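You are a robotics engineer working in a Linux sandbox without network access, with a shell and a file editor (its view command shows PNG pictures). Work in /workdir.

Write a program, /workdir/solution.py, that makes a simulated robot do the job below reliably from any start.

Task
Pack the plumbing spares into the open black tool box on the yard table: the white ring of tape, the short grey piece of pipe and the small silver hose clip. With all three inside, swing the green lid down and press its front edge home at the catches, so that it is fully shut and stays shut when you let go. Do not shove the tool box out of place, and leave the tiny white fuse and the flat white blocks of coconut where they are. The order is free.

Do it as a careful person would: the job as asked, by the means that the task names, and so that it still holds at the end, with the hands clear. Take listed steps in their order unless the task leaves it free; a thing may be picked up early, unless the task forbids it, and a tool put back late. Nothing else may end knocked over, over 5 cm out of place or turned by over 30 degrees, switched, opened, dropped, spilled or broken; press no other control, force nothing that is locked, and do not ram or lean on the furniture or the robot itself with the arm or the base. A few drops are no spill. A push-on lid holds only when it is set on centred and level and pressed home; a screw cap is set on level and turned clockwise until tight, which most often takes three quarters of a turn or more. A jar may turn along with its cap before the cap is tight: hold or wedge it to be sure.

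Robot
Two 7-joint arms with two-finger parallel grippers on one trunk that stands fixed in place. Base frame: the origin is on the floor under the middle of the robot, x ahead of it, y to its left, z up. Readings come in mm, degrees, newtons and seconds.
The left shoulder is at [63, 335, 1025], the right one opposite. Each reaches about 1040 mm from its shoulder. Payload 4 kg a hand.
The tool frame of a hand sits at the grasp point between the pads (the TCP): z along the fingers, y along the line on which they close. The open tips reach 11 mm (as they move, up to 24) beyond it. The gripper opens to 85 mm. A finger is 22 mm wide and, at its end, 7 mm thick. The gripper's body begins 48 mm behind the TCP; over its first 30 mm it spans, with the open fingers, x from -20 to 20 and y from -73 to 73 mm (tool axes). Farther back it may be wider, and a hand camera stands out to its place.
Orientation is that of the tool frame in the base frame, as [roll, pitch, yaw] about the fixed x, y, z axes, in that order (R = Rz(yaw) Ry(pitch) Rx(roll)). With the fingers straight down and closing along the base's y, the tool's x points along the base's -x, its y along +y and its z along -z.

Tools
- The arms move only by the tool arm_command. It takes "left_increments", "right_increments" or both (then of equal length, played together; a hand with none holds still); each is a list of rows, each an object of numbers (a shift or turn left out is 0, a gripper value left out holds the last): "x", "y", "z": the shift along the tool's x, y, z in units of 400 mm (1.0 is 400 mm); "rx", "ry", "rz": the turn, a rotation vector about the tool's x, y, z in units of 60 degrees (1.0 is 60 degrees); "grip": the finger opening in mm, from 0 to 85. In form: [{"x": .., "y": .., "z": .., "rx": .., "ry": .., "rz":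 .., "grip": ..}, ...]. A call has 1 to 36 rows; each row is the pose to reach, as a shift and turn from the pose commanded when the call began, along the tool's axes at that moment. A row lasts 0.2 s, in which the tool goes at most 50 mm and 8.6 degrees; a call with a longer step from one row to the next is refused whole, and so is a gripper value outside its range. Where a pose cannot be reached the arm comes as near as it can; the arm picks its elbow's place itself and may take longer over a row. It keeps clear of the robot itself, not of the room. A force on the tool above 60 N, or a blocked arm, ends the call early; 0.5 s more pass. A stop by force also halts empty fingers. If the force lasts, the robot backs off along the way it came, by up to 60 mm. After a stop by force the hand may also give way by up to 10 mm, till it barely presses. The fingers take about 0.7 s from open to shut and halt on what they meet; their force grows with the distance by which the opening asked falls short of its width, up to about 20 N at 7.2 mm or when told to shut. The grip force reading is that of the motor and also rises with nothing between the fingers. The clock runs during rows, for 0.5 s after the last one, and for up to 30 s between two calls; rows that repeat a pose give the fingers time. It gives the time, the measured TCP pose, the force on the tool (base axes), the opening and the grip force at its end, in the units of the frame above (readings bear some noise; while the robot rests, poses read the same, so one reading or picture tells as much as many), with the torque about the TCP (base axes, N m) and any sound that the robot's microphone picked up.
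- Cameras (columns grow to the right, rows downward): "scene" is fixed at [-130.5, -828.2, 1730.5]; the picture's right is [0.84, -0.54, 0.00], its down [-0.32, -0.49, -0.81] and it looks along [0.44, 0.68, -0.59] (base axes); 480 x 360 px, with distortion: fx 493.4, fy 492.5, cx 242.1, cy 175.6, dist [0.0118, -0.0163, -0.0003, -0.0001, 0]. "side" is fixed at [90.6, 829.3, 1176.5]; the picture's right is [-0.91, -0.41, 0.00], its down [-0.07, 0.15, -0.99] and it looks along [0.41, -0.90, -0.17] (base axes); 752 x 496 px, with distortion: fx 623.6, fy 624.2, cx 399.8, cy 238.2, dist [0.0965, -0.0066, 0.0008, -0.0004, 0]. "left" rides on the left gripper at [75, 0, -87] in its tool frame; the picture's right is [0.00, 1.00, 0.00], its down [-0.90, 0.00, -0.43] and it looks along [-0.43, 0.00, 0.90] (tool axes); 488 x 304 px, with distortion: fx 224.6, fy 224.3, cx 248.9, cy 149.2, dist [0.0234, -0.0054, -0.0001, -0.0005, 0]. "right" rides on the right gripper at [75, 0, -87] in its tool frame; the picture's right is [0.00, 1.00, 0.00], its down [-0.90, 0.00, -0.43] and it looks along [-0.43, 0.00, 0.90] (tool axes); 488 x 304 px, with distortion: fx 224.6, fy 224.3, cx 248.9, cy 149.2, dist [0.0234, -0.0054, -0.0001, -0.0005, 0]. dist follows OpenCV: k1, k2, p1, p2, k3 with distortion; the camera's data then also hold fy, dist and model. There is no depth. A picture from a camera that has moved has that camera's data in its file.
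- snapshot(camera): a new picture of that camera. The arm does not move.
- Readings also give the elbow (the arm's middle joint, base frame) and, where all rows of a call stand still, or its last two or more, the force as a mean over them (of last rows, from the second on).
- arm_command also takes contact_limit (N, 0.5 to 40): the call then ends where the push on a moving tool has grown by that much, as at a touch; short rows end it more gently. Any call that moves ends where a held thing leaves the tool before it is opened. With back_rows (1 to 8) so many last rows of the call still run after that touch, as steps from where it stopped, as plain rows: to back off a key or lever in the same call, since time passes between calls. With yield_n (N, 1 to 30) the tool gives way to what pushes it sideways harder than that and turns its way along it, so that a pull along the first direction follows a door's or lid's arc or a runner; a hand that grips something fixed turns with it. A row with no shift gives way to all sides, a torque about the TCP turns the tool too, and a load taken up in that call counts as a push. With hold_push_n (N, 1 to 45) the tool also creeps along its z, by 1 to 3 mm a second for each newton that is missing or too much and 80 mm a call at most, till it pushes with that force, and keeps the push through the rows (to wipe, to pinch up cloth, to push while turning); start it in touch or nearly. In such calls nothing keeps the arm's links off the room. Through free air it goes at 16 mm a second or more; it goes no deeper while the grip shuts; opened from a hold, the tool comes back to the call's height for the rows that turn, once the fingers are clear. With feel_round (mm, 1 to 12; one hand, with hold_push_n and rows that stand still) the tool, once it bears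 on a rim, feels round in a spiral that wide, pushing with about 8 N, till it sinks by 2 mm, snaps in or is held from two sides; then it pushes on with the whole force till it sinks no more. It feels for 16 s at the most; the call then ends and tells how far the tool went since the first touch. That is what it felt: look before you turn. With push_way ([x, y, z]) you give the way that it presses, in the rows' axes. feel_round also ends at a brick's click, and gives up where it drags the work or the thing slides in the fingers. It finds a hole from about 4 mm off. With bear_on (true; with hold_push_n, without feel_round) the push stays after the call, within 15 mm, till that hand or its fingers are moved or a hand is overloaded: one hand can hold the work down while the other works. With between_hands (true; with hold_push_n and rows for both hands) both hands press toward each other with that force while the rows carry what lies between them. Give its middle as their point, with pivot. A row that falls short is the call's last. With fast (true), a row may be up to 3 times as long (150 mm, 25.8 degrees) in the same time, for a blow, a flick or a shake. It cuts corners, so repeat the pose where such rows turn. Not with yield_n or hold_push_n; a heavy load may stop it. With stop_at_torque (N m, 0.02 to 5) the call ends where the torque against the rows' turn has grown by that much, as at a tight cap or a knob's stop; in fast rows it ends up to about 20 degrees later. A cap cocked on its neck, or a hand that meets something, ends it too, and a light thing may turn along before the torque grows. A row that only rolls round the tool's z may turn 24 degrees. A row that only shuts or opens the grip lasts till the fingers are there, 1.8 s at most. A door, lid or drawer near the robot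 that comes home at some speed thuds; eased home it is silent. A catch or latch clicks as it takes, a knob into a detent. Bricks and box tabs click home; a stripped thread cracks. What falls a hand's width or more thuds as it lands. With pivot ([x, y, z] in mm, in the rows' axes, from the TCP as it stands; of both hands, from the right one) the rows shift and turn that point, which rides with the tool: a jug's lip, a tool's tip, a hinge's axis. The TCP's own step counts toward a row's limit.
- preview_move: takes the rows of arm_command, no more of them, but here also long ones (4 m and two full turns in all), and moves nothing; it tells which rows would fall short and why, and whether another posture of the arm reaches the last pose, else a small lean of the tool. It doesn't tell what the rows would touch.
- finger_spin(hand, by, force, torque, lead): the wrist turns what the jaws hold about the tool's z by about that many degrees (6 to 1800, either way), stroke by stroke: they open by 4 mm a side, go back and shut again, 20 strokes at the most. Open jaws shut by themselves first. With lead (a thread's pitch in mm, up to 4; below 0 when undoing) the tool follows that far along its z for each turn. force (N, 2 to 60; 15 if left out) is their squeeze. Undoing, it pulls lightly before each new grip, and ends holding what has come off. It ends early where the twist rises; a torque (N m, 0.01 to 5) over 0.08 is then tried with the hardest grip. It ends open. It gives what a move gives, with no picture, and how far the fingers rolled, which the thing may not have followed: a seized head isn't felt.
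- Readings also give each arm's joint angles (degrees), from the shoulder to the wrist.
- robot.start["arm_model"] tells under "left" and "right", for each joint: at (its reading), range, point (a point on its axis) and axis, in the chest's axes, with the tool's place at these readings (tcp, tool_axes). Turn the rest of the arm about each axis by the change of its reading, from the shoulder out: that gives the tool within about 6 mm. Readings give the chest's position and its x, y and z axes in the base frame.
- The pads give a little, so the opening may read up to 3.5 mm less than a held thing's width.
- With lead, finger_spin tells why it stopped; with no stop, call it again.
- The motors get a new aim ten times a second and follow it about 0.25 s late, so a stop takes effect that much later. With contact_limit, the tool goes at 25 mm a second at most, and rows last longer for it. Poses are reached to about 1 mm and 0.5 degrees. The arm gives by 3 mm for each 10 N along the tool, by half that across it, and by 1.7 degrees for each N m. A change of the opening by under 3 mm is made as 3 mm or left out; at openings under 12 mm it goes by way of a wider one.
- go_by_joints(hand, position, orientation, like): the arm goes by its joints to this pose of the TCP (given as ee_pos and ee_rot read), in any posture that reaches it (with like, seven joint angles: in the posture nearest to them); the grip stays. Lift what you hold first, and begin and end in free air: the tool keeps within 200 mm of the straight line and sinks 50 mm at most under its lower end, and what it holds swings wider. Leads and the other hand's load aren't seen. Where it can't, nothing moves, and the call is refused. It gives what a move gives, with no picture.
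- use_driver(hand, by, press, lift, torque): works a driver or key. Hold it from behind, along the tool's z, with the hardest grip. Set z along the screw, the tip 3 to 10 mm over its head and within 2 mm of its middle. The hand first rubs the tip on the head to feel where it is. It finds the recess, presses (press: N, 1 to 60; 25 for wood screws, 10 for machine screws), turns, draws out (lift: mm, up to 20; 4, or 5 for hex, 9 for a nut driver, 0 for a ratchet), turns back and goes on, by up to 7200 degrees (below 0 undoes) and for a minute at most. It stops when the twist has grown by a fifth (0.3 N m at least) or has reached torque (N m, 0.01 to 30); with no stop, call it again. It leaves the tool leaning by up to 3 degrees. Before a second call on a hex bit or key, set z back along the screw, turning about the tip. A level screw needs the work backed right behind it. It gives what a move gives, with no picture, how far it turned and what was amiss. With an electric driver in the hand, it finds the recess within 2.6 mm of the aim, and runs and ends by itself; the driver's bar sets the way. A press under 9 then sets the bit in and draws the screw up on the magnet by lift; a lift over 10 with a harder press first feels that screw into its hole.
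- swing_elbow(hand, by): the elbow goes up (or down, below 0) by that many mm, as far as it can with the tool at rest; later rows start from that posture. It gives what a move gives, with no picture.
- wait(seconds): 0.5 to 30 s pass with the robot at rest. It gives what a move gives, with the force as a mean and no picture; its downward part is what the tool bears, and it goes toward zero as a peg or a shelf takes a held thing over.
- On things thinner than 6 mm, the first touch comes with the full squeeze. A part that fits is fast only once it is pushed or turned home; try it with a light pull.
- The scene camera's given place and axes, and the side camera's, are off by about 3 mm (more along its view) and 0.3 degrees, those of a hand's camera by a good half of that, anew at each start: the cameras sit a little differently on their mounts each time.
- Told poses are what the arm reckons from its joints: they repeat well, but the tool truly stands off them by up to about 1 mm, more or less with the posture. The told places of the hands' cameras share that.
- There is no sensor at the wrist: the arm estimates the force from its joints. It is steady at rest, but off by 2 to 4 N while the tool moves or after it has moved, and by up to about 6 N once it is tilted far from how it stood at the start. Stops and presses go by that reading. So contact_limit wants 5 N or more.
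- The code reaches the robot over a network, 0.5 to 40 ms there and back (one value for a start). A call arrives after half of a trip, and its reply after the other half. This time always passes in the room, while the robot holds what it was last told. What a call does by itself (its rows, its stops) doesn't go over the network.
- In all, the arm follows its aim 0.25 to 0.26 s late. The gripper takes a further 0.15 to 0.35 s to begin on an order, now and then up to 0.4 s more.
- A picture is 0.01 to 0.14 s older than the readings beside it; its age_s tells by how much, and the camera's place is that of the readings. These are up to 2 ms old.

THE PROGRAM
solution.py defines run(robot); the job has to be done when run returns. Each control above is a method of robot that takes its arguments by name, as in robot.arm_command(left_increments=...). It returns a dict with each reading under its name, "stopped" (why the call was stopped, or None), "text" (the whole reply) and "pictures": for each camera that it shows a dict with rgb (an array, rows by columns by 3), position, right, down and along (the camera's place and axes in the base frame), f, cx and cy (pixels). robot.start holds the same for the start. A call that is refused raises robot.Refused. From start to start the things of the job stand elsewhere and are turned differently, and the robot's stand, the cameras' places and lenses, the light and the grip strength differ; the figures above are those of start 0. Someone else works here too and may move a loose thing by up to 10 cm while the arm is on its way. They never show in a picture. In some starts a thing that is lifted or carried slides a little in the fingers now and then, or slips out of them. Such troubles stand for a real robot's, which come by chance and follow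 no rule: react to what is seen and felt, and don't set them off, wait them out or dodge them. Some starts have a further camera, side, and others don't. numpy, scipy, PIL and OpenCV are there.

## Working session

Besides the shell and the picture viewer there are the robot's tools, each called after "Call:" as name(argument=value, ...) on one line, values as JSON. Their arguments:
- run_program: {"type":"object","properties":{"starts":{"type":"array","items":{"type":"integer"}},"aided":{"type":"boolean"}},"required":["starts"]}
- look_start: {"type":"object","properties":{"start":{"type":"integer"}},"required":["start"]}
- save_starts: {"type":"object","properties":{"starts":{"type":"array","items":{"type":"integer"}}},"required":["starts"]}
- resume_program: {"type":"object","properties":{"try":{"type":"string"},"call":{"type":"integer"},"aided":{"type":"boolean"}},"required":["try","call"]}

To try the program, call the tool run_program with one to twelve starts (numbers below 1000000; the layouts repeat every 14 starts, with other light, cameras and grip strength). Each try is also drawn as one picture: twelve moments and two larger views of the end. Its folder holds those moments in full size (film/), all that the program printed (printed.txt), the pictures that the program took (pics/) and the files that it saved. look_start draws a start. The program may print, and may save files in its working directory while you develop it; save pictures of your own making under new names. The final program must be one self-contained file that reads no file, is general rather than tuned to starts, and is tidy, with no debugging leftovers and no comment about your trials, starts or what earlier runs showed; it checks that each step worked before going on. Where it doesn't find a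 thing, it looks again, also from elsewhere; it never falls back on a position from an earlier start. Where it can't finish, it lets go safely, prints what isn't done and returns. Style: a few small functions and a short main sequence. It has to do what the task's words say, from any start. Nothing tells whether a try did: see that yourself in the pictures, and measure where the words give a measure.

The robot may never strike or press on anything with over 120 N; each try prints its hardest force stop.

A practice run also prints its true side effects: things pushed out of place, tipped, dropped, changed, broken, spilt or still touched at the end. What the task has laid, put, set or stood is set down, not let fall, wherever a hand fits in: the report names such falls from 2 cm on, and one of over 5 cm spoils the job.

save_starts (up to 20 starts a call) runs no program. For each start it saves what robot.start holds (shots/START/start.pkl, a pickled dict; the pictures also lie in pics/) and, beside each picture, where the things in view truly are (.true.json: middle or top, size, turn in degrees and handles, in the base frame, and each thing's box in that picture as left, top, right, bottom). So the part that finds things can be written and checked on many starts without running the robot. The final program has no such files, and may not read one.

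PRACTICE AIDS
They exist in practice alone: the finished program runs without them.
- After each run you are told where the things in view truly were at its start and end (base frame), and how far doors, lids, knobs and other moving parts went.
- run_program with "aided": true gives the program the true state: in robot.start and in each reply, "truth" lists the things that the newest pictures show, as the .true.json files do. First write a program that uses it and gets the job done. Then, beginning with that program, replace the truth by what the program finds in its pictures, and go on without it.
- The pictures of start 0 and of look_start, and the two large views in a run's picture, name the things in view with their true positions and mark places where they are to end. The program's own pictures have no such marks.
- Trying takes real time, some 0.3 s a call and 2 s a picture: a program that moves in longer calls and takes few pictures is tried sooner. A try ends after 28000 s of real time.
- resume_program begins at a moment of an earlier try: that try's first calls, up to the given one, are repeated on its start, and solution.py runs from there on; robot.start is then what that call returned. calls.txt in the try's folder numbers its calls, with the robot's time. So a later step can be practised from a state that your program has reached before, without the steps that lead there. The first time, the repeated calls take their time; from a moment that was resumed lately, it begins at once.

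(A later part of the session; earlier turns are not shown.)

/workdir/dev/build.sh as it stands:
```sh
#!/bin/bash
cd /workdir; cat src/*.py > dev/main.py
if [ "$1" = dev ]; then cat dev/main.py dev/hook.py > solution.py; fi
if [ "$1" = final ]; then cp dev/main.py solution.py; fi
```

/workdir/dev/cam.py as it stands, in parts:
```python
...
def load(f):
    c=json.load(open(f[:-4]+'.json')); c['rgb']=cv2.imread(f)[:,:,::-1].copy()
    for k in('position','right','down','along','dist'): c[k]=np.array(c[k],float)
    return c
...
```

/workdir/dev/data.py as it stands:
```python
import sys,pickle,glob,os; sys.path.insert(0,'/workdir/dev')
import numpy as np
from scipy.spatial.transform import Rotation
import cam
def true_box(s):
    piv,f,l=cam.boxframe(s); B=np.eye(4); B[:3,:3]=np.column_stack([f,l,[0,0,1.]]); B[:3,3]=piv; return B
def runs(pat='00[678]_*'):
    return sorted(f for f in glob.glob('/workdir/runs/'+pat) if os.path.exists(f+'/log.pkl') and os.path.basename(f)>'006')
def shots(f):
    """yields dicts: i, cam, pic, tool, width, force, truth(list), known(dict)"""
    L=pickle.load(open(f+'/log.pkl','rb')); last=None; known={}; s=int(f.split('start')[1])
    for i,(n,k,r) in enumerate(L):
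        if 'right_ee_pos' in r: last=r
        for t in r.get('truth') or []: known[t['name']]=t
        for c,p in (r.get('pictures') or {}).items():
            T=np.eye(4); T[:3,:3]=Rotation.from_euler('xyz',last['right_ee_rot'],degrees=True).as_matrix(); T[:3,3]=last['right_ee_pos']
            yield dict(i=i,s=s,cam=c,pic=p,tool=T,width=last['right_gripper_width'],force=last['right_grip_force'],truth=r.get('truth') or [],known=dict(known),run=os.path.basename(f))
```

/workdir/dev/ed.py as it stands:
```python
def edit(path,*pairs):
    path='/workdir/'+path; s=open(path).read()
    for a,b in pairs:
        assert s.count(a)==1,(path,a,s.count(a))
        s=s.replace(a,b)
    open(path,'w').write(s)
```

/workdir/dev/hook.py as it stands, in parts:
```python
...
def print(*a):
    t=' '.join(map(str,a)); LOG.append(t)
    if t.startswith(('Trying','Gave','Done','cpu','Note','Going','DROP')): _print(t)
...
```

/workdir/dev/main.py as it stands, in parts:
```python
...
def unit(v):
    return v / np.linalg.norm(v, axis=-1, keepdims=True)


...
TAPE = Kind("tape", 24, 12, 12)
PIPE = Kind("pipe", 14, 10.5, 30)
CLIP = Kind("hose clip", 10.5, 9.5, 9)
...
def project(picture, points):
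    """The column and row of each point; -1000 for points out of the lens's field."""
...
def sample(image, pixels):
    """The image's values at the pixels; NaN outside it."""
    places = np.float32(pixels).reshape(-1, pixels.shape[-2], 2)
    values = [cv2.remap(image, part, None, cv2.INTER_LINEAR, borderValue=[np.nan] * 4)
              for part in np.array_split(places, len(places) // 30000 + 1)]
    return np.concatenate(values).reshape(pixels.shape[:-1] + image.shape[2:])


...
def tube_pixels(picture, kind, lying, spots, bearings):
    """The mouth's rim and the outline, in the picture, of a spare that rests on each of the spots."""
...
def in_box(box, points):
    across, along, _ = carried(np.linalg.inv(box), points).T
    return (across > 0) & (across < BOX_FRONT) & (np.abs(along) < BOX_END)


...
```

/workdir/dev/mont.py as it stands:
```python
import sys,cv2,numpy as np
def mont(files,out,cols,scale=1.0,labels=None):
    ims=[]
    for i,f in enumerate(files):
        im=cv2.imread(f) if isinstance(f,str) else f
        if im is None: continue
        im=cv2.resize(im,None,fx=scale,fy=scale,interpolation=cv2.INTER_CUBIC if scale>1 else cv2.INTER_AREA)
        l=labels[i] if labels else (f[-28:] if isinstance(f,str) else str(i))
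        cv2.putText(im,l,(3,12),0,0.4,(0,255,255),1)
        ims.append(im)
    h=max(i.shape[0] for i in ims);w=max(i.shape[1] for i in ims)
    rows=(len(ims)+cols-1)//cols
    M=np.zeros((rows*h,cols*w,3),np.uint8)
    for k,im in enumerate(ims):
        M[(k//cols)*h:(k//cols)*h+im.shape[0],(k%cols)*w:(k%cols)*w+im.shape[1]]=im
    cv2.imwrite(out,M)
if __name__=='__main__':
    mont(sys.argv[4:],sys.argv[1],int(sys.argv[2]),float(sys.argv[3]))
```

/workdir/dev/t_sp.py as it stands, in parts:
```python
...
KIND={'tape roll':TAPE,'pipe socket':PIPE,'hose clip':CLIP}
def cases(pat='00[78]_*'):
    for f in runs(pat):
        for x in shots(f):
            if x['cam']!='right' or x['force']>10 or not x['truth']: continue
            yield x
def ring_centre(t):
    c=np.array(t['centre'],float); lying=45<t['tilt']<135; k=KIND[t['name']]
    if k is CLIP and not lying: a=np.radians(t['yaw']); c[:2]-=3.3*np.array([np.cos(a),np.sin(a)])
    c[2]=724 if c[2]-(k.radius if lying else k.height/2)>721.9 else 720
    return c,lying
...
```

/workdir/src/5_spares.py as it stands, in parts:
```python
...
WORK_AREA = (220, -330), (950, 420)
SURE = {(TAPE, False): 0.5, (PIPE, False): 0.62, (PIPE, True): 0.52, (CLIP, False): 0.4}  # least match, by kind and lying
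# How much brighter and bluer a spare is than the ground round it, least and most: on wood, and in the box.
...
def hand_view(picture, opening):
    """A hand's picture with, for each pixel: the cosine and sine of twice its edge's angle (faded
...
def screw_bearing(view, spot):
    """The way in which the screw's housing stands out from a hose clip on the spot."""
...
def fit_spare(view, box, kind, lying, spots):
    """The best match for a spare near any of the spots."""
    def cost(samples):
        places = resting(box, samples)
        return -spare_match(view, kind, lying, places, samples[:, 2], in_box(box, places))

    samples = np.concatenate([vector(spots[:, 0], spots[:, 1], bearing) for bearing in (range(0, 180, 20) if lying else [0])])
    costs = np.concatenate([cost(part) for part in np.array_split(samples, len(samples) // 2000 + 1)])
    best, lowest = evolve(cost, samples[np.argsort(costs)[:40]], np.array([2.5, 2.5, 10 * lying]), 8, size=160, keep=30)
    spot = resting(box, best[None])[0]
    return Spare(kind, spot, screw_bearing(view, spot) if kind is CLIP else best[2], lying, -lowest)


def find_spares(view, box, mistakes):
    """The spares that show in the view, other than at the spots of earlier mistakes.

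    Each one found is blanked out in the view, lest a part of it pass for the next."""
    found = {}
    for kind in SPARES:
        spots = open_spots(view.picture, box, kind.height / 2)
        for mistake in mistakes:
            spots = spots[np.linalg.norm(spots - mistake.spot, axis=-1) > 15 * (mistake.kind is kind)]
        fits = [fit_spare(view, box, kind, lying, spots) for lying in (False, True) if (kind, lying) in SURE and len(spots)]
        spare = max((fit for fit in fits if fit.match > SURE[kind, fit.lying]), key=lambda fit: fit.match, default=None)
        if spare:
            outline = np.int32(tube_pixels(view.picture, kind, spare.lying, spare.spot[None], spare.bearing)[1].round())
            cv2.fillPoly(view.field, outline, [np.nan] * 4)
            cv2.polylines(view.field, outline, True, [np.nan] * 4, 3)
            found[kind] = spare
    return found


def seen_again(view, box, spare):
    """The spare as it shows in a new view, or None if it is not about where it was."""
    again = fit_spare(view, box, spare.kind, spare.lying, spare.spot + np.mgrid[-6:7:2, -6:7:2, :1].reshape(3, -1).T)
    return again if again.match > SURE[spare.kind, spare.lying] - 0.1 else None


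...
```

View /workdir/runs/016_start49/film.png

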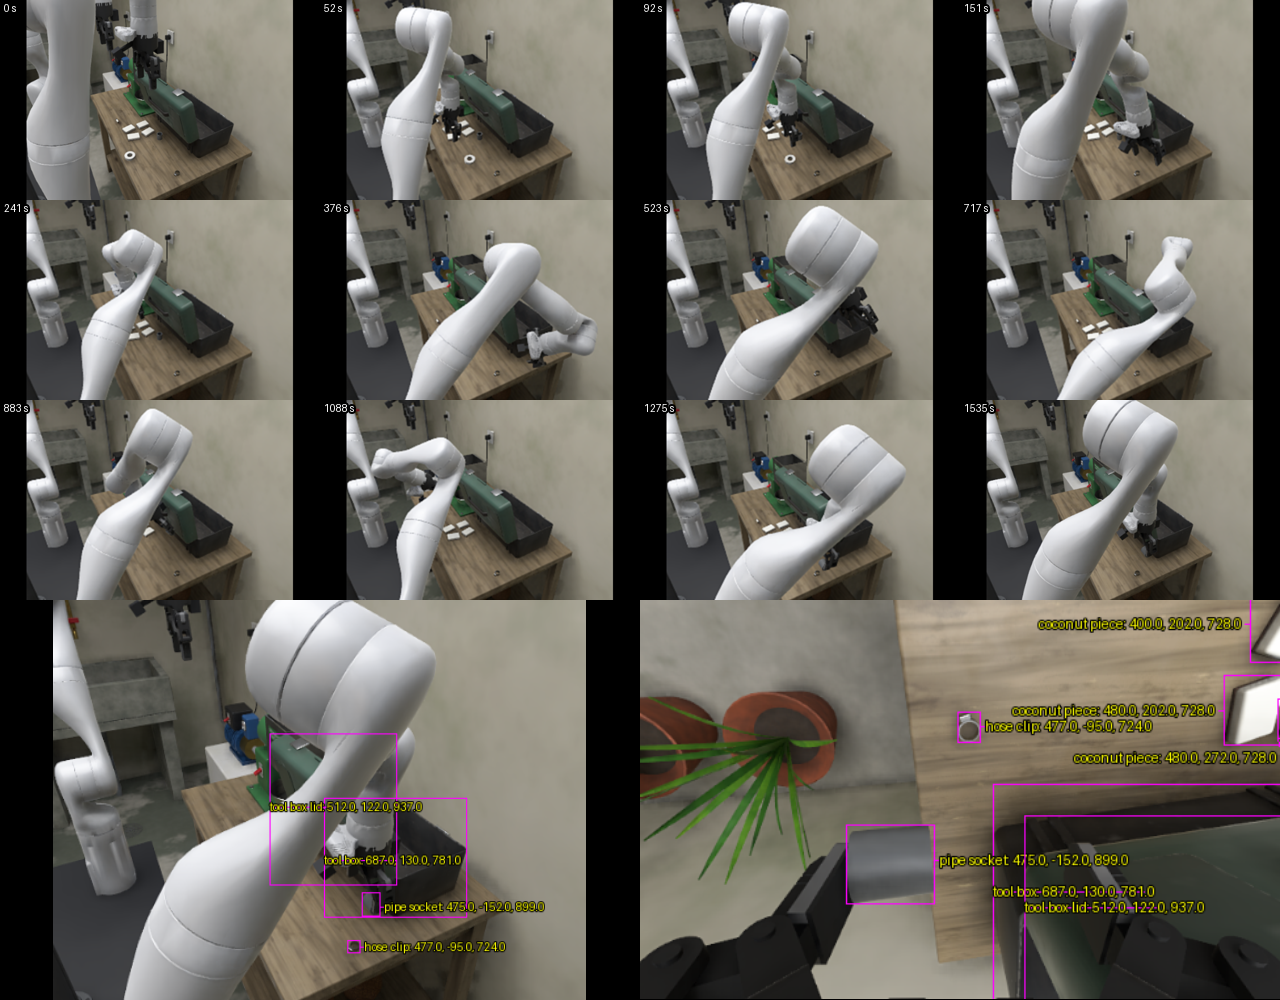

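```bash
cd /workdir/dev; cat > t_slips.py <<'E'
from data import *
import sys
for f in runs(sys.argv[1]):
    L=pickle.load(open(f+'/log.pkl','rb')); ev=[]; picks=0; prev=None
    for i,(n,k,r) in enumerate(L):
        if 'right_ee_pos' not in r: continue
        if n=='arm_command' and k['right_increments']==[{'grip':0.0}] and r['right_gripper_width']>8: picks+=1; w=r['right_gripper_width']; gf=r['right_grip_force']
        if 'left the tool' in str(r.get('stopped')):
            nm='tape roll' if w>40 else 'pipe socket' if w>25 else 'hose clip'
            land=next((t for _,_,q in L[i+1:] for t in q.get('truth') or [] if t['name']==nm),None)
            ev.append('%s w%.0f gf%.0f at %s -> %s'%(nm[:4],w,gf,np.round(r['right_ee_pos']).astype(int).tolist(),land and (np.round(land['centre']).astype(int).tolist(),round(land['tilt']))))
    print(os.path.basename(f),picks,*ev,sep='  ')
E
python t_slips.py '0*' | awk 'NF>2 {print; next} {printf "%s(%s) ",$1,$2} END {print ""}'; sed -n 108,135p ../runs/016_start49/dev.txt | cut -c1-220
```

```text
006_start1(3) 006_start12(3) 006_start4(3) 006_start8  3  hose w24 gf30 at [852, -90, 810] -> ([860, 29, 736], 95)
007_start2  4  pipe w28 gf32 at [400, 76, 945] -> ([487, -21, 735], 0)
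007_start3(3) 007_start5(3) 007_start6(3) 007_start7(3) 007_start8  4  pipe w26 gf30 at [447, -125, 882] -> ([363, -127, 734], 87)  pipe w26 gf30 at [447, -125, 882] -> ([363, -129, 733], 90)
008_start10(3) 008_start11(3) 008_start13(3) 008_start14(3) 008_start15(3) 008_start16  4  pipe w28 gf35 at [590, 109, 1026] -> ([487, -21, 735], 0)
008_start18(3) 008_start22(3) 008_start26  4  hose w22 gf35 at [474, 123, 841] -> ([465, 133, 724], 0)
008_start9(3) 010_start30(8) 010_start31(10) 010_start34(9) 010_start37(10) 010_start38  10  pipe w26 gf20 at [488, 107, 854] -> ([432, 163, 733], 90)
010_start39  9  pipe w28 gf43 at [444, 20, 840] -> ([445, 20, 735], 0)  tape w44 gf43 at [397, 21, 837] -> ([406, 19, 726], 0)
011_start0(3) 011_start1(1) 011_start4(3) 012_start1(3) 012_start2(3) 012_start3(3) 012_start5(3) 012_start6(3) 012_start7(3) 012_start8(3) 013_start10(3) 013_start11(3) 013_start13(3) 013_start16(3) 013_start26(3) 013_start38(3) 013_start39(3) 013_start9(3) 015_start40  9  pipe w26 gf35 at [485, 7, 840] -> ([340, -20, 733], 90)  hose w22 gf35 at [471, 141, 855] -> ([475, 140, 724], 0)  hose w22 gf35 at [487, 142, 840] -> ([476, 142, 724], 0)
015_start41(8) 015_start42(5) 015_start43(7) 016_start44  7  pipe w28 gf24 at [418, 6, 893] -> ([390, 133, 733], 90)
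016_start45  5  pipe w28 gf32 at [450, 10, 952] -> ([878, 424, 13], 90)
016_start46(5) 016_start47(8) 016_start48  11  tape w47 gf36 at [425, 57, 849] -> ([405, 59, 726], 0)
016_start49  6  tape w46 gf37 at [406, 23, 809] -> ([409, 25, 726], 0)  pipe w28 gf37 at [436, 76, 934] -> ([441, 73, 735], 0)

[390]   low p 0.82 (442,70) e4
[394] picked w 25.8 z 719.4 tilt 7
  [399] 715s arm_c [676.9, 11.3, 925.9] F [-1.0, -2.1, 0.3] w 50.9  {'heard': 'thud'}
DROP pipe [676.9  11.3 925.9]
Trying again: the arm was stopped on its way: the held thing left the tool.
[407]   see pL 0.71 (681,233) e6
    plan cost 16.4 5s n6
[413]   see 
[413]   low pL 0.63 (680,235) e4
[415]   low pL 0.76 (682,239) e1
[419] picked w 29.6 z 719.4 tilt 47
DROP pipe [694.8  50.6 924.7]
Trying again: the arm was stopped on its way: the held thing left the tool.
[441]   see 
[446]   see 
[451]   see 
    plan cost 9.5 2s n1
[456]   see 
[461]   see h 0.58 (480,-100) e6
    plan cost 11.5 2s n1
[467]   see 
[473]   see 
[479]   see 
    plan cost 7.4 2s n1
[484]   see 
[489]   see h 0.61 (482,-98) e5
    plan cost 13.6 2s n1
[494]   see 
```

```bash
cd /workdir/dev; cat > t_slips.py <<'E'
from data import *
import sys
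R=lambda r:Rotation.from_euler('xyz',r['right_ee_rot'],degrees=True).as_matrix()
for f in runs(sys.argv[1]):
    L=pickle.load(open(f+'/log.pkl','rb')); prev=None; known={}
    for i,(n,k,r) in enumerate(L):
        for t in r.get('truth') or []: known[t['name']]=t
        if 'right_ee_pos' not in r: continue
        if n=='arm_command' and k['right_increments']==[{'grip':0.0}] and r['right_gripper_width']>8: w=r['right_gripper_width']; g=r; kn=dict(known)
        if 'left the tool' in str(r.get('stopped')):
            nm='tape roll' if w>40 else 'pipe socket' if w>25 else 'hose clip'
            land=next((t for _,_,q in L[i+1:] for t in q.get('truth') or [] if t['name']==nm and np.abs(np.subtract(t['centre'],kn[nm]['centre'])).max()>0.01 and t['centre'][2]<760),None)
            tip=np.degrees(np.arccos(min(1,R(r)[2]@R(g)[2]))); d=np.subtract(r['right_ee_pos'],prev['right_ee_pos'])
            print(os.path.basename(f),nm[:4],'wasTilt',round(kn[nm]['tilt']),n[:3],'h%.0f tip%.0f'%(r['right_ee_pos'][2]-720,tip),'leg',d.round(),'%.1fs'%(r['time']-prev['time']),land and 'moved %.0f tilt %.0f'%(np.hypot(*np.subtract(land['centre'],r['right_ee_pos'])[:2]),land['tilt']))
        prev=r
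E
python t_slips.py '0*'; python - <<'E'
import pickle,numpy as np
L=pickle.load(open('/workdir/runs/016_start47/log.pkl','rb')); prev=None; c=0
for n,k,r in L:
    if 'right_ee_pos' not in r: continue
    if n=='go_by_joints' and prev and c<14:
        c+=1; print('%.0f mm %.0f deg %.1f s'%(np.linalg.norm(np.subtract(r['right_ee_pos'],prev['right_ee_pos'])),np.abs(np.subtract(r['right_joint angles'],prev['right_joint angles'])).max(),r['time']-prev['time']),end=' | ')
    prev=r
E
```

```text
006_start8 hose wasTilt 0 arm h90 tip2 leg [  23.   38. -117.] 2.5s moved 120 tilt 95
007_start2 pipe wasTilt 0 go_ h225 tip23 leg [ 4.  7. 34.] 1.4s moved 272 tilt 3
007_start8 pipe wasTilt 1 go_ h162 tip7 leg [-103.   34.   41.] 9.6s moved 84 tilt 87
007_start8 pipe wasTilt 1 arm h162 tip7 leg [ 0.  0. -0.] 0.4s moved 84 tilt 90
008_start16 pipe wasTilt 0 go_ h306 tip25 leg [ 67. -71. -75.] 1.8s moved 93 tilt 3
008_start26 hose wasTilt 0 arm h121 tip1 leg [ 6. -7. 96.] 1.9s moved 14 tilt 0
010_start38 pipe wasTilt 90 go_ h134 tip8 leg [  5. -21.   4.] 1.4s moved 79 tilt 90
010_start39 pipe wasTilt 0 arm h120 tip1 leg [-4. -2. 95.] 1.8s moved 1 tilt 0
010_start39 tape wasTilt 0 arm h117 tip0 leg [ 1.  0. 94.] 2.1s moved 9 tilt 0
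015_start40 pipe wasTilt 0 go_ h120 tip1 leg [ 1. 12.  0.] 1.8s moved 148 tilt 90
015_start40 hose wasTilt 0 go_ h135 tip4 leg [-5. 88. 15.] 2.1s moved 4 tilt 0
015_start40 hose wasTilt 0 go_ h120 tip0 leg [-0. -0. -0.] 1.3s moved 11 tilt 0
016_start44 pipe wasTilt 0 go_ h173 tip9 leg [-10.  31.  50.] 4.5s moved 130 tilt 90
016_start45 pipe wasTilt 0 go_ h232 tip18 leg [  6. -22. 112.] 4.2s moved 595 tilt 90
016_start48 tape wasTilt 0 go_ h129 tip1 leg [32. -2. 12.] 2.0s moved 20 tilt 0
016_start49 tape wasTilt 0 arm h89 tip0 leg [-2. -0. 66.] 1.3s moved 3 tilt 0
016_start49 pipe wasTilt 0 go_ h214 tip6 leg [ 11. -55.  92.] 4.0s moved 6 tilt 0
0 mm 0 deg 4.3 s | 81 mm 13 deg 5.3 s | 75 mm 11 deg 1.2 s | 99 mm 15 deg 1.4 s | 55 mm 12 deg 1.2 s | 191 mm 12 deg 3.0 s | 41 mm 11 deg 2.0 s | 95 mm 21 deg 1.7 s | 140 mm 20 deg 1.5 s | 117 mm 14 deg 3.5 s | 83 mm 11 deg 1.2 s | 44 mm 16 deg 1.4 s | 57 mm 14 deg 2.1 s | 27 mm 5 deg 1.5 s | 
```

```bash
cd /workdir/dev; cut -c1-170 ../runs/016_start48/dev.txt | sed -n 15,110p; cat t_crop.py t_one.py t_see2.py
```

```text
[63]   see t 0.91 (643,112) e0
[68]   see p 0.73 (363,140) e1 | h 0.68 (462,89) e5
[74]   see p 0.81 (364,141) e1
[76]   low p -0.41 (368,153) e63
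Trying again: the pipe is no longer under the fingers.
[84]   see p 0.73 (337,209) e2 | h 0.72 (461,90) e4
[90]   see p 0.84 (337,208) e1
[92]   low p 0.72 (339,208) e3
  [97] 152s arm_c [346.6, 208.9, 840.8] F [-0.2, 1.1, -1.7] w 52.0  {'heard': 'thud'}
DROP tape [345.9 209.2 840.1]
[98] picked w 0.0 z 719.6 tilt 5
Trying again: the pipe did not get down into the box.
[105]   see pL 0.73 (343,250) e3
[111]   see pL 0.64 (344,248) e2
[113]   low pL 0.41 (339,249) e4
Trying again: the pipe is no longer under the fingers.
[121]   see pL 0.62 (344,247) e1
[128]   see pL 0.73 (342,247) e1
[130]   low pL 0.73 (341,248) e2
Trying again: the fingers did not reach the ground beside the pipe.
[139]   see pL 0.67 (344,247) e1
[145]   see pL 0.73 (341,247) e2
[147]   low pL 0.74 (341,248) e2
Trying again: the fingers did not reach the ground beside the pipe.
[156]   see pL 0.71 (343,248) e1
[162]   see pL 0.55 (345,249) e3
[164]   low pL 0.41 (339,249) e5
Trying again: the pipe is no longer under the fingers.
[172]   see pL 0.58 (344,247) e1
[178]   see pL 0.75 (341,248) e2
[180]   low pL 0.76 (342,249) e2
[184] picked w 25.9 z 719.6 tilt 4
  [188] 306s arm_c [533.1, 69.6, 905.7] F [-0.3, 1.1, 0.0] w 50.4  {'heard': 'thud'}
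DROP pipe [533.   69.7 905.8]
Trying again: the arm was stopped on its way: the held thing left the tool.
[196]   see t 0.89 (648,113) e5 | pL 0.79 (493,171) e2 | h 0.82 (455,90) e3
    plan cost 11.0 6s n6
Trying again: there is no clear way there.
[204]   see t 0.91 (648,110) e6 | pL 0.67 (494,170) e0 | h 0.81 (457,88) e3
    plan cost 12.1 6s n6
[210]   see pL 0.72 (495,169) e1 | h 0.57 (457,85) e5
[212]   low pL 0.62 (497,166) e5
[216] picked w 25.9 z 719.6 tilt 19
[231]   see t 0.91 (642,113) e1 | pL 0.77 (690,81) e1
[236]   see h 0.80 (457,89) e2
[242]   see h 0.82 (458,91) e0
[244]   low h 0.80 (458,91) e1
  [249] 417s arm_c [479.1, 102.2, 841.2] F [-0.9, 1.3, -1.1] w 46.7  {'heard': 'thud'}
DROP pipe [479.1 102.2 841.2]
[250] picked w 0.0 z 719.6 tilt 5
Trying again: the hose clip did not get down into the box.
[257]   see h 0.79 (477,101) e1
[263]   see h 0.63 (478,101) e1
[265]   low h 0.63 (480,102) e3
[269] picked w 21.6 z 719.6 tilt 5
  [274] 457s arm_c [618.1, 124.3, 925.9] F [-0.3, 0.6, 0.1] w 46.4  {'heard': 'thud'}
DROP hose clip [618.1 124.3 925.9]
Trying again: the arm was stopped on its way: the held thing left the tool.
[282]   see t 0.93 (646,109) e1 | pL 0.66 (690,80) e1 | h 0.41 (623,171) e4
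[288]   see t 0.91 (646,106) e4 | h 0.64 (623,167) e4
[293]   see t 0.67 (646,105) e5 | pL 0.64 (690,74) e6 | h 0.51 (620,165) e4
[295]   low h 0.39 (617,161) e7
Trying again: the fingers missed the hose clip.
[307]   see t 0.93 (646,108) e2 | pL 0.71 (690,79) e1 | h 0.45 (626,167) e5
[317]   see t 0.62 (646,105) e5 | pL 0.68 (689,74) e6 | h 0.47 (621,162) e4
[319]   low h 0.30 (619,159) e8
Trying again: the fingers missed the hose clip.
[331]   see t 0.91 (646,108) e2 | pL 0.66 (690,79) e1 | h 0.47 (629,163) e5
[337]   see t 0.74 (646,105) e5 | h 0.42 (627,159) e5
[342]   see t 0.89 (645,106) e4 | pL 0.67 (690,74) e6 | h 0.46 (625,159) e4
[344]   low h 0.28 (628,161) e4
Trying again: the hose clip is no longer under the fingers.
[352]   see t 0.92 (646,109) e1 | pL 0.65 (690,79) e2 | h 0.43 (630,163) e5
[358]   see t 0.88 (645,105) e5 | pL 0.66 (691,77) e4 | h 0.48 (624,159) e4
[363]   see t 0.88 (645,106) e4 | pL 0.69 (689,74) e6
[363]   low h 0.40 (625,159) e3
[365]   low h 0.31 (630,162) e5
Trying again: the fingers missed the hose clip.
[377]   see t 0.93 (647,105) e2 | pL 0.72 (690,79) e2 | h 0.47 (632,160) e6
[383]   see t 0.67 (647,103) e5 | pL 0.68 (689,74) e7 | h 0.41 (627,155) e4
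[388]   see t 0.86 (644,106) e1 | pL 0.70 (689,78) e2
[388]   low h 0.22 (621,153) e8
Trying again: the hose clip is not where it seemed to be.
[399]   see t 0.92 (647,105) e2 | pL 0.67 (696,74) e9
[404]   see t 0.94 (648,106) e3 | pL 0.61 (691,80) e2
[409]   see t 0.75 (644,106) e1 | pL 0.75 (691,79) e2
    plan cost 8.0 2s n1
[414]   see 
[419]   see t 0.89 (646,103) e4 | pL 0.73 (689,76) e4
[424]   see t 0.92 (648,110) e4 | pL 0.68 (693,82) e4
[429]   see t 0.91 (644,110) e3 | pL 0.73 (687,79) e2 | h 0.52 (626,167) e8
[435]   see t 0.93 (647,102) e5
[435]   low h 0.52 (631,155) e6
[440]   see t 0.93 (647,104) e4
[440]   low h 0.46 (632,156) e6
[442]   low h 0.32 (633,155) e7
from t_sp import *
f=sys.argv[1]; name=sys.argv[2]; ims=[];lab=[]
for x in shots('/workdir/runs/'+f):
    if str(x['i']) in sys.argv[3:]:
        t=x['known'][name]; u,v=project(x['pic'],np.array([t['centre']]))[0].astype(int)
        ims.append(np.pad(x['pic']['rgb'],((40,40),(40,40),(0,0)))[v:v+80,u:u+80,::-1].copy()); lab.append(str(x['i']))
mont(ims,'/workdir/view/a.png',5,3.5,lab)
from t_sp import *
f,i=sys.argv[1],int(sys.argv[2])
for x in shots('/workdir/runs/'+f):
    if x['i']==i:
        print(x['tool'],x['pic']['position']); box=true_box(x['s']); v=hand_view(x['pic'],x['width'])
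        for t in x['truth']:
            if t['name'] in KIND:
                k=KIND[t['name']]; c,ly=ring_centre(t); S=open_spots(x['pic'],box,k.height/2)
                print(t['name'],c,project(x['pic'],c[None]),unit(c-x['pic']['position']),np.linalg.norm(S-c,axis=1).min(),fit_spare(v,box,k,ly,c[None]))
from t_sp import *
import pickle
R=pickle.load(open('/tmp/see0.pkl','rb'))+pickle.load(open('/tmp/see1.pkl','rb')); ims=[];lab=[]
print('time',np.mean([r['dt'] for r in R]))
for k in SPARES:
    A=[r for r in R if r['kind']==k.name and r['dist']<480]
    err=lambda r:np.linalg.norm((r['s'].spot-r['c'])[:2]) if r['c'] is not None else 99
    hit=[r for r in A if r['s'] and err(r)<10]; false=sorted([r for r in R if r['kind']==k.name and r['s'] and err(r)>=10],key=lambda r:-r['s'].match); miss=[r for r in A if not r['s'] and r['clear']]
    print(k.name,'hit',len(hit),np.percentile([r['s'].match for r in hit],(0,3,10,50)),'err',np.percentile([err(r) for r in hit],(50,90,100)),'lying wrong',sum(r['s'].lying!=r['ly'] for r in hit),'miss',len(miss),'false',len(false),np.array([r['s'].match for r in false]))
    for tag,L in(('f',false[:20]),('m',miss[:8])):
        for r in L: ims.append(r['crop']); lab.append('%s%s%s %s/%d'%(tag,k.name[0],'%.2f'%r['s'].match if r['s'] else '',r['run'].split('start')[1],r['i']))
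mont(ims,'/workdir/view/a.png',14,1.4,lab)
```

```bash
cd /workdir/dev; cat > t_rest.py <<'E'
from t_sp import *
import collections
C=collections.defaultdict(list)
for f in runs('0*'):
    seen=set()
    for x in shots(f):
        if x['force']>10: continue
        box=true_box(x['s']%14)
        for t in x['truth']:
            if t['name'] in KIND:
                key=(t['name'],tuple(np.round(np.array(t['centre'])/12)))
                if key in seen: continue
                seen.add(key); tl=min(t['tilt'],180-t['tilt'])
                C[t['name'],bool(in_box(box,np.array([t['centre']]))[0])].append((round(tl),round(t['centre'][2]),x['run'][:3]+'/'+str(x['s'])))
for k,v in sorted(C.items()):
    odd=[a for a in v if (a[0]>8 and not(k[0]=='pipe socket' and a[0]>82)) or a[1]>{'tape roll':728,'pipe socket':737,'hose clip':726}[k[0]]+4*k[1]]
    print(k,len(v),odd)
E
python t_rest.py
```

```text
('hose clip', False) 84 [(57, 733, '010/31'), (90, 60, '010/39'), (0, 740, '015/43')]
('hose clip', True) 57 [(90, 736, '006/8'), (30, 739, '016/45'), (90, 736, '016/48'), (90, 736, '016/48'), (90, 736, '016/48'), (90, 736, '016/48')]
('pipe socket', False) 137 [(54, 740, '015/40'), (78, 889, '016/49'), (89, 890, '016/49'), (80, 894, '016/49'), (66, 852, '016/49'), (78, 910, '016/49'), (84, 905, '016/49'), (82, 906, '016/49'), (83, 909, '016/49'), (82, 906, '016/49'), (81, 901, '016/49'), (55, 856, '016/49'), (83, 899, '016/49'), (84, 905, '016/49'), (83, 899, '016/49'), (78, 901, '016/49'), (45, 824, '016/49'), (79, 901, '016/49'), (82, 849, '016/49'), (88, 846, '016/49'), (81, 847, '016/49'), (79, 843, '016/49'), (84, 850, '016/49'), (86, 852, '016/49'), (80, 849, '016/49'), (81, 853, '016/49'), (82, 855, '016/49'), (82, 847, '016/49'), (51, 814, '016/49'), (83, 842, '016/49'),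 (87, 843, '016/49'), (83, 839, '016/49'), (78, 843, '016/49'), (45, 801, '016/49'), (80, 840, '016/49'), (86, 896, '016/49'), (80, 820, '016/49'), (80, 751, '016/49'), (86, 902, '016/49'), (80, 820, '016/49'), (88, 899, '016/49'), (85, 892, '016/49'), (80, 750, '016/49'), (80, 820, '016/49'), (80, 821, '016/49')]
('pipe socket', True) 78 [(90, 749, '010/31'), (84, 898, '016/49'), (86, 896, '016/49'), (79, 891, '016/49'), (81, 905, '016/49'), (89, 898, '016/49'), (89, 903, '016/49'), (83, 905, '016/49'), (43, 832, '016/49'), (60, 861, '016/49'), (84, 844, '016/49'), (87, 846, '016/49'), (79, 840, '016/49'), (80, 863, '016/49'), (89, 870, '016/49'), (84, 851, '016/49'), (83, 868, '016/49'), (45, 804, '016/49'), (64, 858, '016/49')]
('tape roll', False) 81 [(24, 735, '015/41'), (9, 852, '016/49'), (9, 852, '016/49')]
('tape roll', True) 61 [(90, 746, '016/44')]
```

```bash
cd /workdir/dev; cat t_see.py; python - <<'E'
from ed import edit
edit('src/5_spares.py',("SURE = {(TAPE, False): 0.5, (PIPE, False): 0.62, (PIPE, True): 0.52, (CLIP, False): 0.4}  # least match, by kind and lying",
"SURE = {TAPE: (0.5, 0.5), PIPE: (0.62, 0.52), CLIP: (0.4, 0.4)}  # the least match of one that stands, and of one that lies"),
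("for lying in (False, True) if (kind, lying) in SURE and len(spots)]","for lying in (False, True) if len(spots)]"),
("SURE[kind, fit.lying]","SURE[kind][fit.lying]"),("SURE[spare.kind, spare.lying]","SURE[spare.kind][spare.lying]"),
("screw_bearing(view, spot) if kind is CLIP else best[2]","screw_bearing(view, spot) if kind is CLIP and not lying else best[2]"))
E
bash build.sh none; cat > t_edge.py <<'E'
from t_sp import *
for f,name in(('016_start48','hose clip'),('016_start44','tape roll'),('006_start8','hose clip')):
    k=KIND[name]
    for x in shots('/workdir/runs/'+f):
        t=next((t for t in x['truth'] if t['name']==name),None)
        if x['cam']=='right' and t and t['tilt']>60 and x['force']<10:
            box=true_box(x['s']%14); v=hand_view(x['pic'],x['width']); c=np.array(t['centre']); uv=project(x['pic'],c[None])[0]
            if not(20<uv[0]<468 and 12<uv[1]<200): continue
            S=c+np.mgrid[-6:7:2,-6:7:2,:1].reshape(3,-1).T
            a,b=[fit_spare(v,box,k,l,S) for l in(False,True)]
            print(f,x['i'],'d%.0f'%np.linalg.norm(c-x['pic']['position']),'up %.2f e%.0f'%(a.match,np.linalg.norm((a.spot-c)[:2])),'lying %.2f e%.0f b%.0f'%(b.match,np.linalg.norm((b.spot-c)[:2]),b.bearing%180),t['yaw'],t.get('size'))
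E
OMP_NUM_THREADS=1 python t_edge.py
```

```text
from t_sp import *
import pickle
part=int(sys.argv[1]); R=[]
for n,x in enumerate(cases(sys.argv[2] if len(sys.argv)>2 else '0[01]*')):
    if n%2!=part: continue
    if x['known']['tool box lid']['now']<100 or 73<x['width']<80: continue
    p=x['pic']
    if p['position'][2]<925: continue
    box=true_box(x['s']); v=hand_view(p,x['width']); t0=time.time(); f=find_spares(v,box); dt=time.time()-t0
    for name,k in KIND.items():
        t=[t for t in x['truth'] if t['name']==name and t['centre'][2]>715]; s=f.get(k); c=ly=None; clear=False
        if t:
            c,ly=ring_centre(t[0]); px=tube_pixels(p,k,ly,c[None],0.)[1]
            clear=np.isfinite(sample(v.field,px)).all() and not hidden(box_blocks(box,105),np.array(p['position']),c+vector([-1,1,0,0],[0,0,-1,1],0)*k.radius).any() and unit(c-p['position'])[2]<-0.6
        at=s.spot if s else c
        if at is None: continue
        u,w=np.clip(project(p,at[None]+5*Z)[0].astype(int),0,(487,303))
        R.append(dict(run=x['run'],i=x['i'],kind=k.name,s=s,c=c,ly=ly,clear=clear,dist=np.linalg.norm(at-p['position']),dt=dt,crop=np.pad(p['rgb'],((40,40),(40,40),(0,0)))[w:w+80,u:u+80,::-1].copy()))
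pickle.dump(R,open('/tmp/see%d.pkl'%part,'wb'))
016_start48 282 d287 up 0.41 e8 lying 0.38 e2 b59 -127.0 [28.0, 21.0, 9.0]
016_start48 288 d213 up 0.63 e6 lying 0.34 e5 b62 -127.0 [28.0, 21.0, 9.0]
016_start48 293 d213 up 0.51 e3 lying 0.36 e5 b140 -127.0 [28.0, 21.0, 9.0]
016_start48 295 d148 up 0.39 e4 lying 0.45 e3 b139 -127.0 [28.0, 21.0, 9.0]
016_start48 307 d279 up 0.45 e8 lying 0.38 e0 b75 -135.0 [28.0, 21.0, 9.0]
016_start48 317 d214 up 0.47 e3 lying 0.37 e2 b145 -135.0 [28.0, 21.0, 9.0]
016_start48 319 d149 up 0.30 e5 lying 0.49 e3 b134 -135.0 [28.0, 21.0, 9.0]
016_start48 331 d279 up 0.47 e7 lying 0.36 e4 b4 -143.0 [28.0, 21.0, 9.0]
016_start48 337 d214 up 0.42 e6 lying 0.35 e5 b131 -143.0 [28.0, 21.0, 9.0]
016_start48 342 d210 up 0.46 e3 lying 0.35 e2 b128 -143.0 [28.0, 21.0, 9.0]
016_start48 344 d145 up 0.28 e7 lying 0.52 e2 b132 -143.0 [28.0, 21.0, 9.0]
016_start48 352 d278 up 0.42 e8 lying 0.31 e1 b63 -143.0 [28.0, 21.0, 9.0]
016_start48 358 d212 up 0.48 e3 lying 0.39 e5 b120 -143.0 [28.0, 21.0, 9.0]
016_start48 363 d210 up 0.40 e3 lying 0.35 e3 b137 -143.0 [28.0, 21.0, 9.0]
016_start48 365 d148 up 0.31 e8 lying 0.49 e3 b130 -143.0 [28.0, 21.0, 9.0]
016_start48 377 d276 up 0.47 e9 lying 0.39 e2 b62 -146.0 [28.0, 21.0, 9.0]
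016_start48 383 d216 up 0.41 e4 lying 0.36 e7 b128 -146.0 [28.0, 21.0, 9.0]
016_start48 388 d227 up 0.35 e9 lying 0.47 e2 b72 -146.0 [28.0, 21.0, 9.0]
016_start48 399 d277 up 0.41 e6 lying 0.43 e1 b58 -146.0 [28.0, 21.0, 9.0]
016_start48 404 d287 up 0.45 e8 lying 0.35 e3 b8 -146.0 [28.0, 21.0, 9.0]
016_start48 409 d276 up 0.51 e5 lying 0.52 e4 b47 -146.0 [28.0, 21.0, 9.0]
016_start48 414 d364 up 0.06 e3 lying 0.06 e14 b42 -146.0 [28.0, 21.0, 9.0]
016_start48 419 d249 up 0.49 e5 lying 0.36 e7 b122 -146.0 [28.0, 21.0, 9.0]
016_start48 424 d322 up 0.39 e12 lying 0.50 e9 b46 -146.0 [28.0, 21.0, 9.0]
016_start48 429 d323 up 0.52 e10 lying 0.49 e5 b67 -146.0 [28.0, 21.0, 9.0]
016_start48 435 d212 up 0.52 e4 lying 0.42 e6 b33 -146.0 [28.0, 21.0, 9.0]
016_start48 440 d209 up 0.46 e8 lying 0.40 e5 b122 -146.0 [28.0, 21.0, 9.0]
016_start48 442 d148 up 0.38 e9 lying 0.47 e6 b40 -146.0 [28.0, 21.0, 9.0]
016_start48 461 d284 up 0.49 e7 lying 0.35 e3 b2 -152.0 [28.0, 21.0, 9.0]
016_start48 475 d416 up 0.03 e5 lying 0.07 e12 b45 -152.0 [28.0, 21.0, 9.0]
016_start44 40 d259 up 0.04 e3 lying 0.89 e2 b156 66.0 [48.0, 48.0, 12.0]
016_start44 46 d317 up -0.31 e10 lying -0.34 e9 b160 66.0 [48.0, 48.0, 12.0]
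016_start44 51 d312 up -0.33 e13 lying -0.28 e12 b100 66.0 [48.0, 48.0, 12.0]
016_start44 67 d372 up -0.36 e8 lying -0.29 e8 b10 66.0 [48.0, 48.0, 12.0]
016_start44 72 d360 up -0.34 e4 lying -0.27 e7 b131 66.0 [48.0, 48.0, 12.0]
016_start44 77 d372 up -0.44 e10 lying 0.33 e7 b177 66.0 [48.0, 48.0, 12.0]
016_start44 82 d342 up -0.38 e9 lying -0.30 e11 b62 66.0 [48.0, 48.0, 12.0]
016_start44 92 d424 up -0.41 e21 lying -0.33 e8 b4 66.0 [48.0, 48.0, 12.0]
016_start44 102 d392 up -0.37 e8 lying -0.33 e11 b163 66.0 [48.0, 48.0, 12.0]
016_start44 175 d208 up 0.01 e4 lying 0.92 e3 b156 66.0 [48.0, 48.0, 12.0]
016_start44 182 d274 up -0.34 e5 lying -0.34 e8 b20 66.0 [48.0, 48.0, 12.0]
016_start44 187 d261 up -0.39 e8 lying -0.36 e4 b144 66.0 [48.0, 48.0, 12.0]
016_start44 204 d321 up -0.34 e6 lying -0.34 e9 b122 66.0 [48.0, 48.0, 12.0]
016_start44 209 d313 up -0.35 e13 lying -0.32 e9 b20 66.0 [48.0, 48.0, 12.0]
016_start44 214 d335 up -0.42 e10 lying 0.06 e8 b167 66.0 [48.0, 48.0, 12.0]
016_start44 221 d307 up -0.34 e15 lying -0.31 e9 b60 66.0 [48.0, 48.0, 12.0]
016_start44 231 d382 up -0.27 e10 lying -0.34 e8 b156 66.0 [48.0, 48.0, 12.0]
016_start44 241 d347 up -0.33 e1 lying -0.35 e11 b95 66.0 [48.0, 48.0, 12.0]
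016_start44 314 d387 up -0.37 e4 lying -0.26 e14 b155 66.0 [48.0, 48.0, 12.0]
016_start44 320 d323 up -0.19 e5 lying -0.45 e8 b0 66.0 [48.0, 48.0, 12.0]
016_start44 334 d385 up -0.34 e9 lying -0.31 e10 b132 66.0 [48.0, 48.0, 12.0]
016_start44 382 d266 up -0.24 e9 lying 0.65 e3 b159 66.0 [48.0, 48.0, 12.0]
016_start44 387 d356 up -0.34 e4 lying -0.25 e12 b171 66.0 [48.0, 48.0, 12.0]
016_start44 393 d334 up -0.35 e14 lying -0.33 e8 b148 66.0 [48.0, 48.0, 12.0]
```

```bash
cd /workdir/dev; python - <<'E'
import pickle,numpy as np,glob
from data import *
L=pickle.load(open('/workdir/runs/016_start48/log.pkl','rb'))
for i,(n,k,r) in enumerate(L):
    if i>280 and n=='arm_command' and k['right_increments']==[{'grip':0.0}]: print(i,r['right_gripper_width'],r['right_grip_force'],r['right_ee_pos'],r['right_ee_rot'])
W=[]
for f in runs('01*'):
    L=pickle.load(open(f+'/log.pkl','rb'))
    for i,(n,k,r) in enumerate(L):
        if n=='arm_command' and k['right_increments']==[{'grip':0.0}] and r['right_ee_pos'][2]<780: W.append(r['right_gripper_width'])
print(np.sort(W))
E
```

```text
298 8.8 35.4 [616.9, 161.3, 750.5] [-179.9, -6.2, 44.7]
322 9.1 35.4 [618.9, 157.9, 755.2] [-179.4, -6.0, 37.8]
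368 9.1 35.4 [630.4, 161.2, 754.7] [179.9, -4.0, 33.3]
445 29.6 35.8 [632.5, 154.3, 750.6] [179.8, -9.7, 104.3]
476 0.0 29.3 [563.8, -117.2, 893.4] [-108.6, 3.0, -6.0]
[ 8.8  9.1  9.1 21.1 21.1 21.1 21.4 21.4 21.4 21.5 21.5 21.5 21.5 21.6
 21.6 21.6 21.6 21.6 21.6 21.6 21.6 21.6 21.6 21.6 21.6 21.6 21.6 21.6
 21.6 21.6 21.6 21.6 21.7 21.7 21.7 21.7 21.7 21.8 21.8 21.8 21.8 21.8
 21.8 21.8 21.8 21.8 25.5 25.5 25.6 25.7 25.7 25.8 25.9 25.9 25.9 25.9
 25.9 25.9 26.  26.  26.  26.  26.  26.1 26.5 26.7 26.8 26.9 26.9 26.9
 26.9 27.1 27.2 27.2 27.2 27.2 27.3 27.3 27.3 27.4 27.5 27.5 27.5 27.5
 27.5 27.6 27.6 27.7 27.7 27.8 27.8 27.9 27.9 27.9 27.9 27.9 28.  28.1
 28.1 28.2 28.3 28.3 28.3 28.4 28.5 28.8 28.8 28.9 29.6 30.  30.  30.
 30.  30.  30.  37.5 37.8 38.  38.6 38.7 39.2 39.2 39.6 44.4 44.4 44.5
 44.5 44.5 44.5 44.5 44.5 44.5 44.5 44.6 44.6 44.8 44.8 45.1 45.1 46.
 46.  46.  46.  46.2 46.4 46.5 46.5 46.5 46.5 46.7 46.7 46.7 46.8 46.8
 47.1 47.2 47.3 47.3 47.3 47.4 47.4 47.5 47.5 47.6 47.6 47.7 47.7 47.7
 47.7 47.7 47.7 47.9 48.  48.  48.  48.  48.  48. ]
```

```bash
cd /workdir/dev; python - <<'E'
from ed import edit
edit('src/5_spares.py',("SURE = {TAPE: (0.5, 0.5), PIPE: (0.62, 0.52), CLIP: (0.4, 0.4)}  # the least match of one that stands, and of one that lies",
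"SURE = {TAPE: (0.5, 0.62), PIPE: (0.62, 0.52), CLIP: (0.4,)}  # the least match of one that stands, and of one that lies"),
("for lying in (False, True) if len(spots)]","for lying in range(len(SURE[kind])) if len(spots)]"),
("screw_bearing(view, spot) if kind is CLIP and not lying else best[2]","screw_bearing(view, spot) if kind is CLIP else best[2]"))
edit('dev/t_see.py',("box=true_box(x['s'])","box=true_box(x['s']%14)"),("find_spares(v,box)","find_spares(v,box,[])"),("    p=x['pic']\n","    p=x['pic']\n    if x['run']=='016_start49' and x['i']>415: continue\n"))
E
bash build.sh none; export OMP_NUM_THREADS=1; (timeout 570 python t_see.py 0 '016*[459]' & timeout 570 python t_see.py 1 '016*[459]'; wait); python t_see2.py
```

```text
time 1.321437686476214
tape hit 53 [0.57 0.69 0.75 0.9 ] err [1.89 3.05 4.17] lying wrong 0 miss 7 false 0 []
pipe hit 36 [0.65 0.72 0.76 0.82] err [2.86 4.05 6.61] lying wrong 0 miss 4 false 1 [0.59]
hose clip hit 51 [0.48 0.5  0.51 0.59] err [2.52 4.94 6.08] lying wrong 0 miss 1 false 19 [0.51 0.5  0.49 0.48 0.48 0.48 0.48 0.47 0.47 0.45 0.45 0.44 0.44 0.43 0.43 0.43 0.43 0.42 0.42]
```

View /workdir/view/a.png

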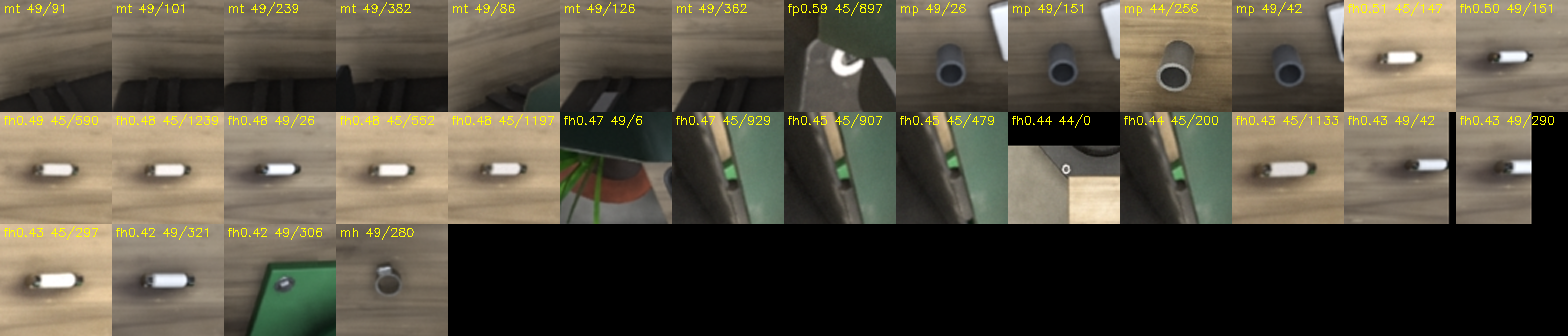

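```bash
cd /workdir/dev; cat > t_fuse.py <<'E'
from t_sp import *
import pickle
part=int(sys.argv[1]); R=[]
for n,x in enumerate(cases('01[0-6]*')):
    if n%2!=part or x['known']['tool box lid']['now']<100 or (x['run']=='016_start49' and x['i']>415): continue
    box=true_box(x['s']%14); v=None
    for t in x['truth']:
        if t['name'] in('hose clip','cartridge fuse') and t['centre'][2]>715:
            c=ring_centre(t)[0] if t['name']=='hose clip' else np.array(t['centre']); uv=project(x['pic'],c[None])[0]
            if not(20<uv[0]<468 and 12<uv[1]<200) or unit(c-x['pic']['position'])[2]>-0.55: continue
            v=v or hand_view(x['pic'],x['width']); g=4 if t['name']=='hose clip' else 24
            s=fit_spare(v,box,CLIP,False,c+np.mgrid[-g:g+1:2,-g:g+1:2,:1].reshape(3,-1).T)
            if s.match<0.3: continue
            o=tube_pixels(x['pic'],CLIP,False,s.spot[None],0.)[1]; m=o.mean(-2,keepdims=True)
            outer=np.nanmedian(sample(v.field,m+(o-m)*1.43)[0,:,2:],0); core=sample(v.field,m+(o-m)*0.62)[0,:,2:]-outer; c2=sample(v.field,m+(o-m)*0.35)[0,:,2:]-outer
            R.append((t['name']=='hose clip',in_box(box,c[None])[0],s.match,*np.nanmax(core,0),*np.nanmax(c2,0),*outer))
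pickle.dump(R,open('/tmp/f%d.pkl'%part,'wb'))
E
export OMP_NUM_THREADS=1; (python t_fuse.py 0 & python t_fuse.py 1; wait); python - <<'E'
import pickle,numpy as np
np.set_printoptions(precision=2,suppress=True,linewidth=200)
R=np.array(pickle.load(open('/tmp/f0.pkl','rb'))+pickle.load(open('/tmp/f1.pkl','rb')),float)
for nm,m in(('clip table',(R[:,0]==1)&(R[:,1]==0)),('clip box',(R[:,0]==1)&(R[:,1]==1)),('fuse',R[:,0]==0)):
    print(nm,m.sum()); print(np.nanpercentile(R[m,2:7],(0,5,50,95,99,100),axis=0).T)
E
```

```text
clip table 599
[[ 0.3   0.45  0.68  0.85  0.88  0.91]
 [-0.42 -0.27 -0.04  0.23  0.42  0.58]
 [-0.06  0.03  0.14  0.25  0.29  0.33]
 [-0.5  -0.33 -0.21  0.03  0.15  0.36]
 [-0.06  0.    0.08  0.16  0.23  0.27]]
clip box 78
[[ 0.3   0.32  0.55  0.87  0.89  0.89]
 [-0.45 -0.28  0.33  0.67  0.72  0.78]
 [-0.    0.01  0.05  0.09  0.11  0.11]
 [-1.03 -0.88 -0.02  0.66  0.72  0.74]
 [-0.01 -0.    0.02  0.11  0.11  0.12]]
fuse 102
[[ 0.3   0.31  0.35  0.49  0.5   0.51]
 [-0.2  -0.16  0.46  0.65  0.69  0.75]
 [ 0.01  0.05  0.27  0.36  0.41  0.41]
 [-0.38 -0.33  0.46  0.66  0.7   0.79]
 [-0.02  0.    0.28  0.37  0.4   0.41]]/workdir/dev/t_fuse.py:16: RuntimeWarning: All-NaN slice encountered
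  R.append((t['name']=='hose clip',in_box(box,c[None])[0],s.match,*np.nanmax(core,0),*np.nanmax(c2,0),*outer))
```

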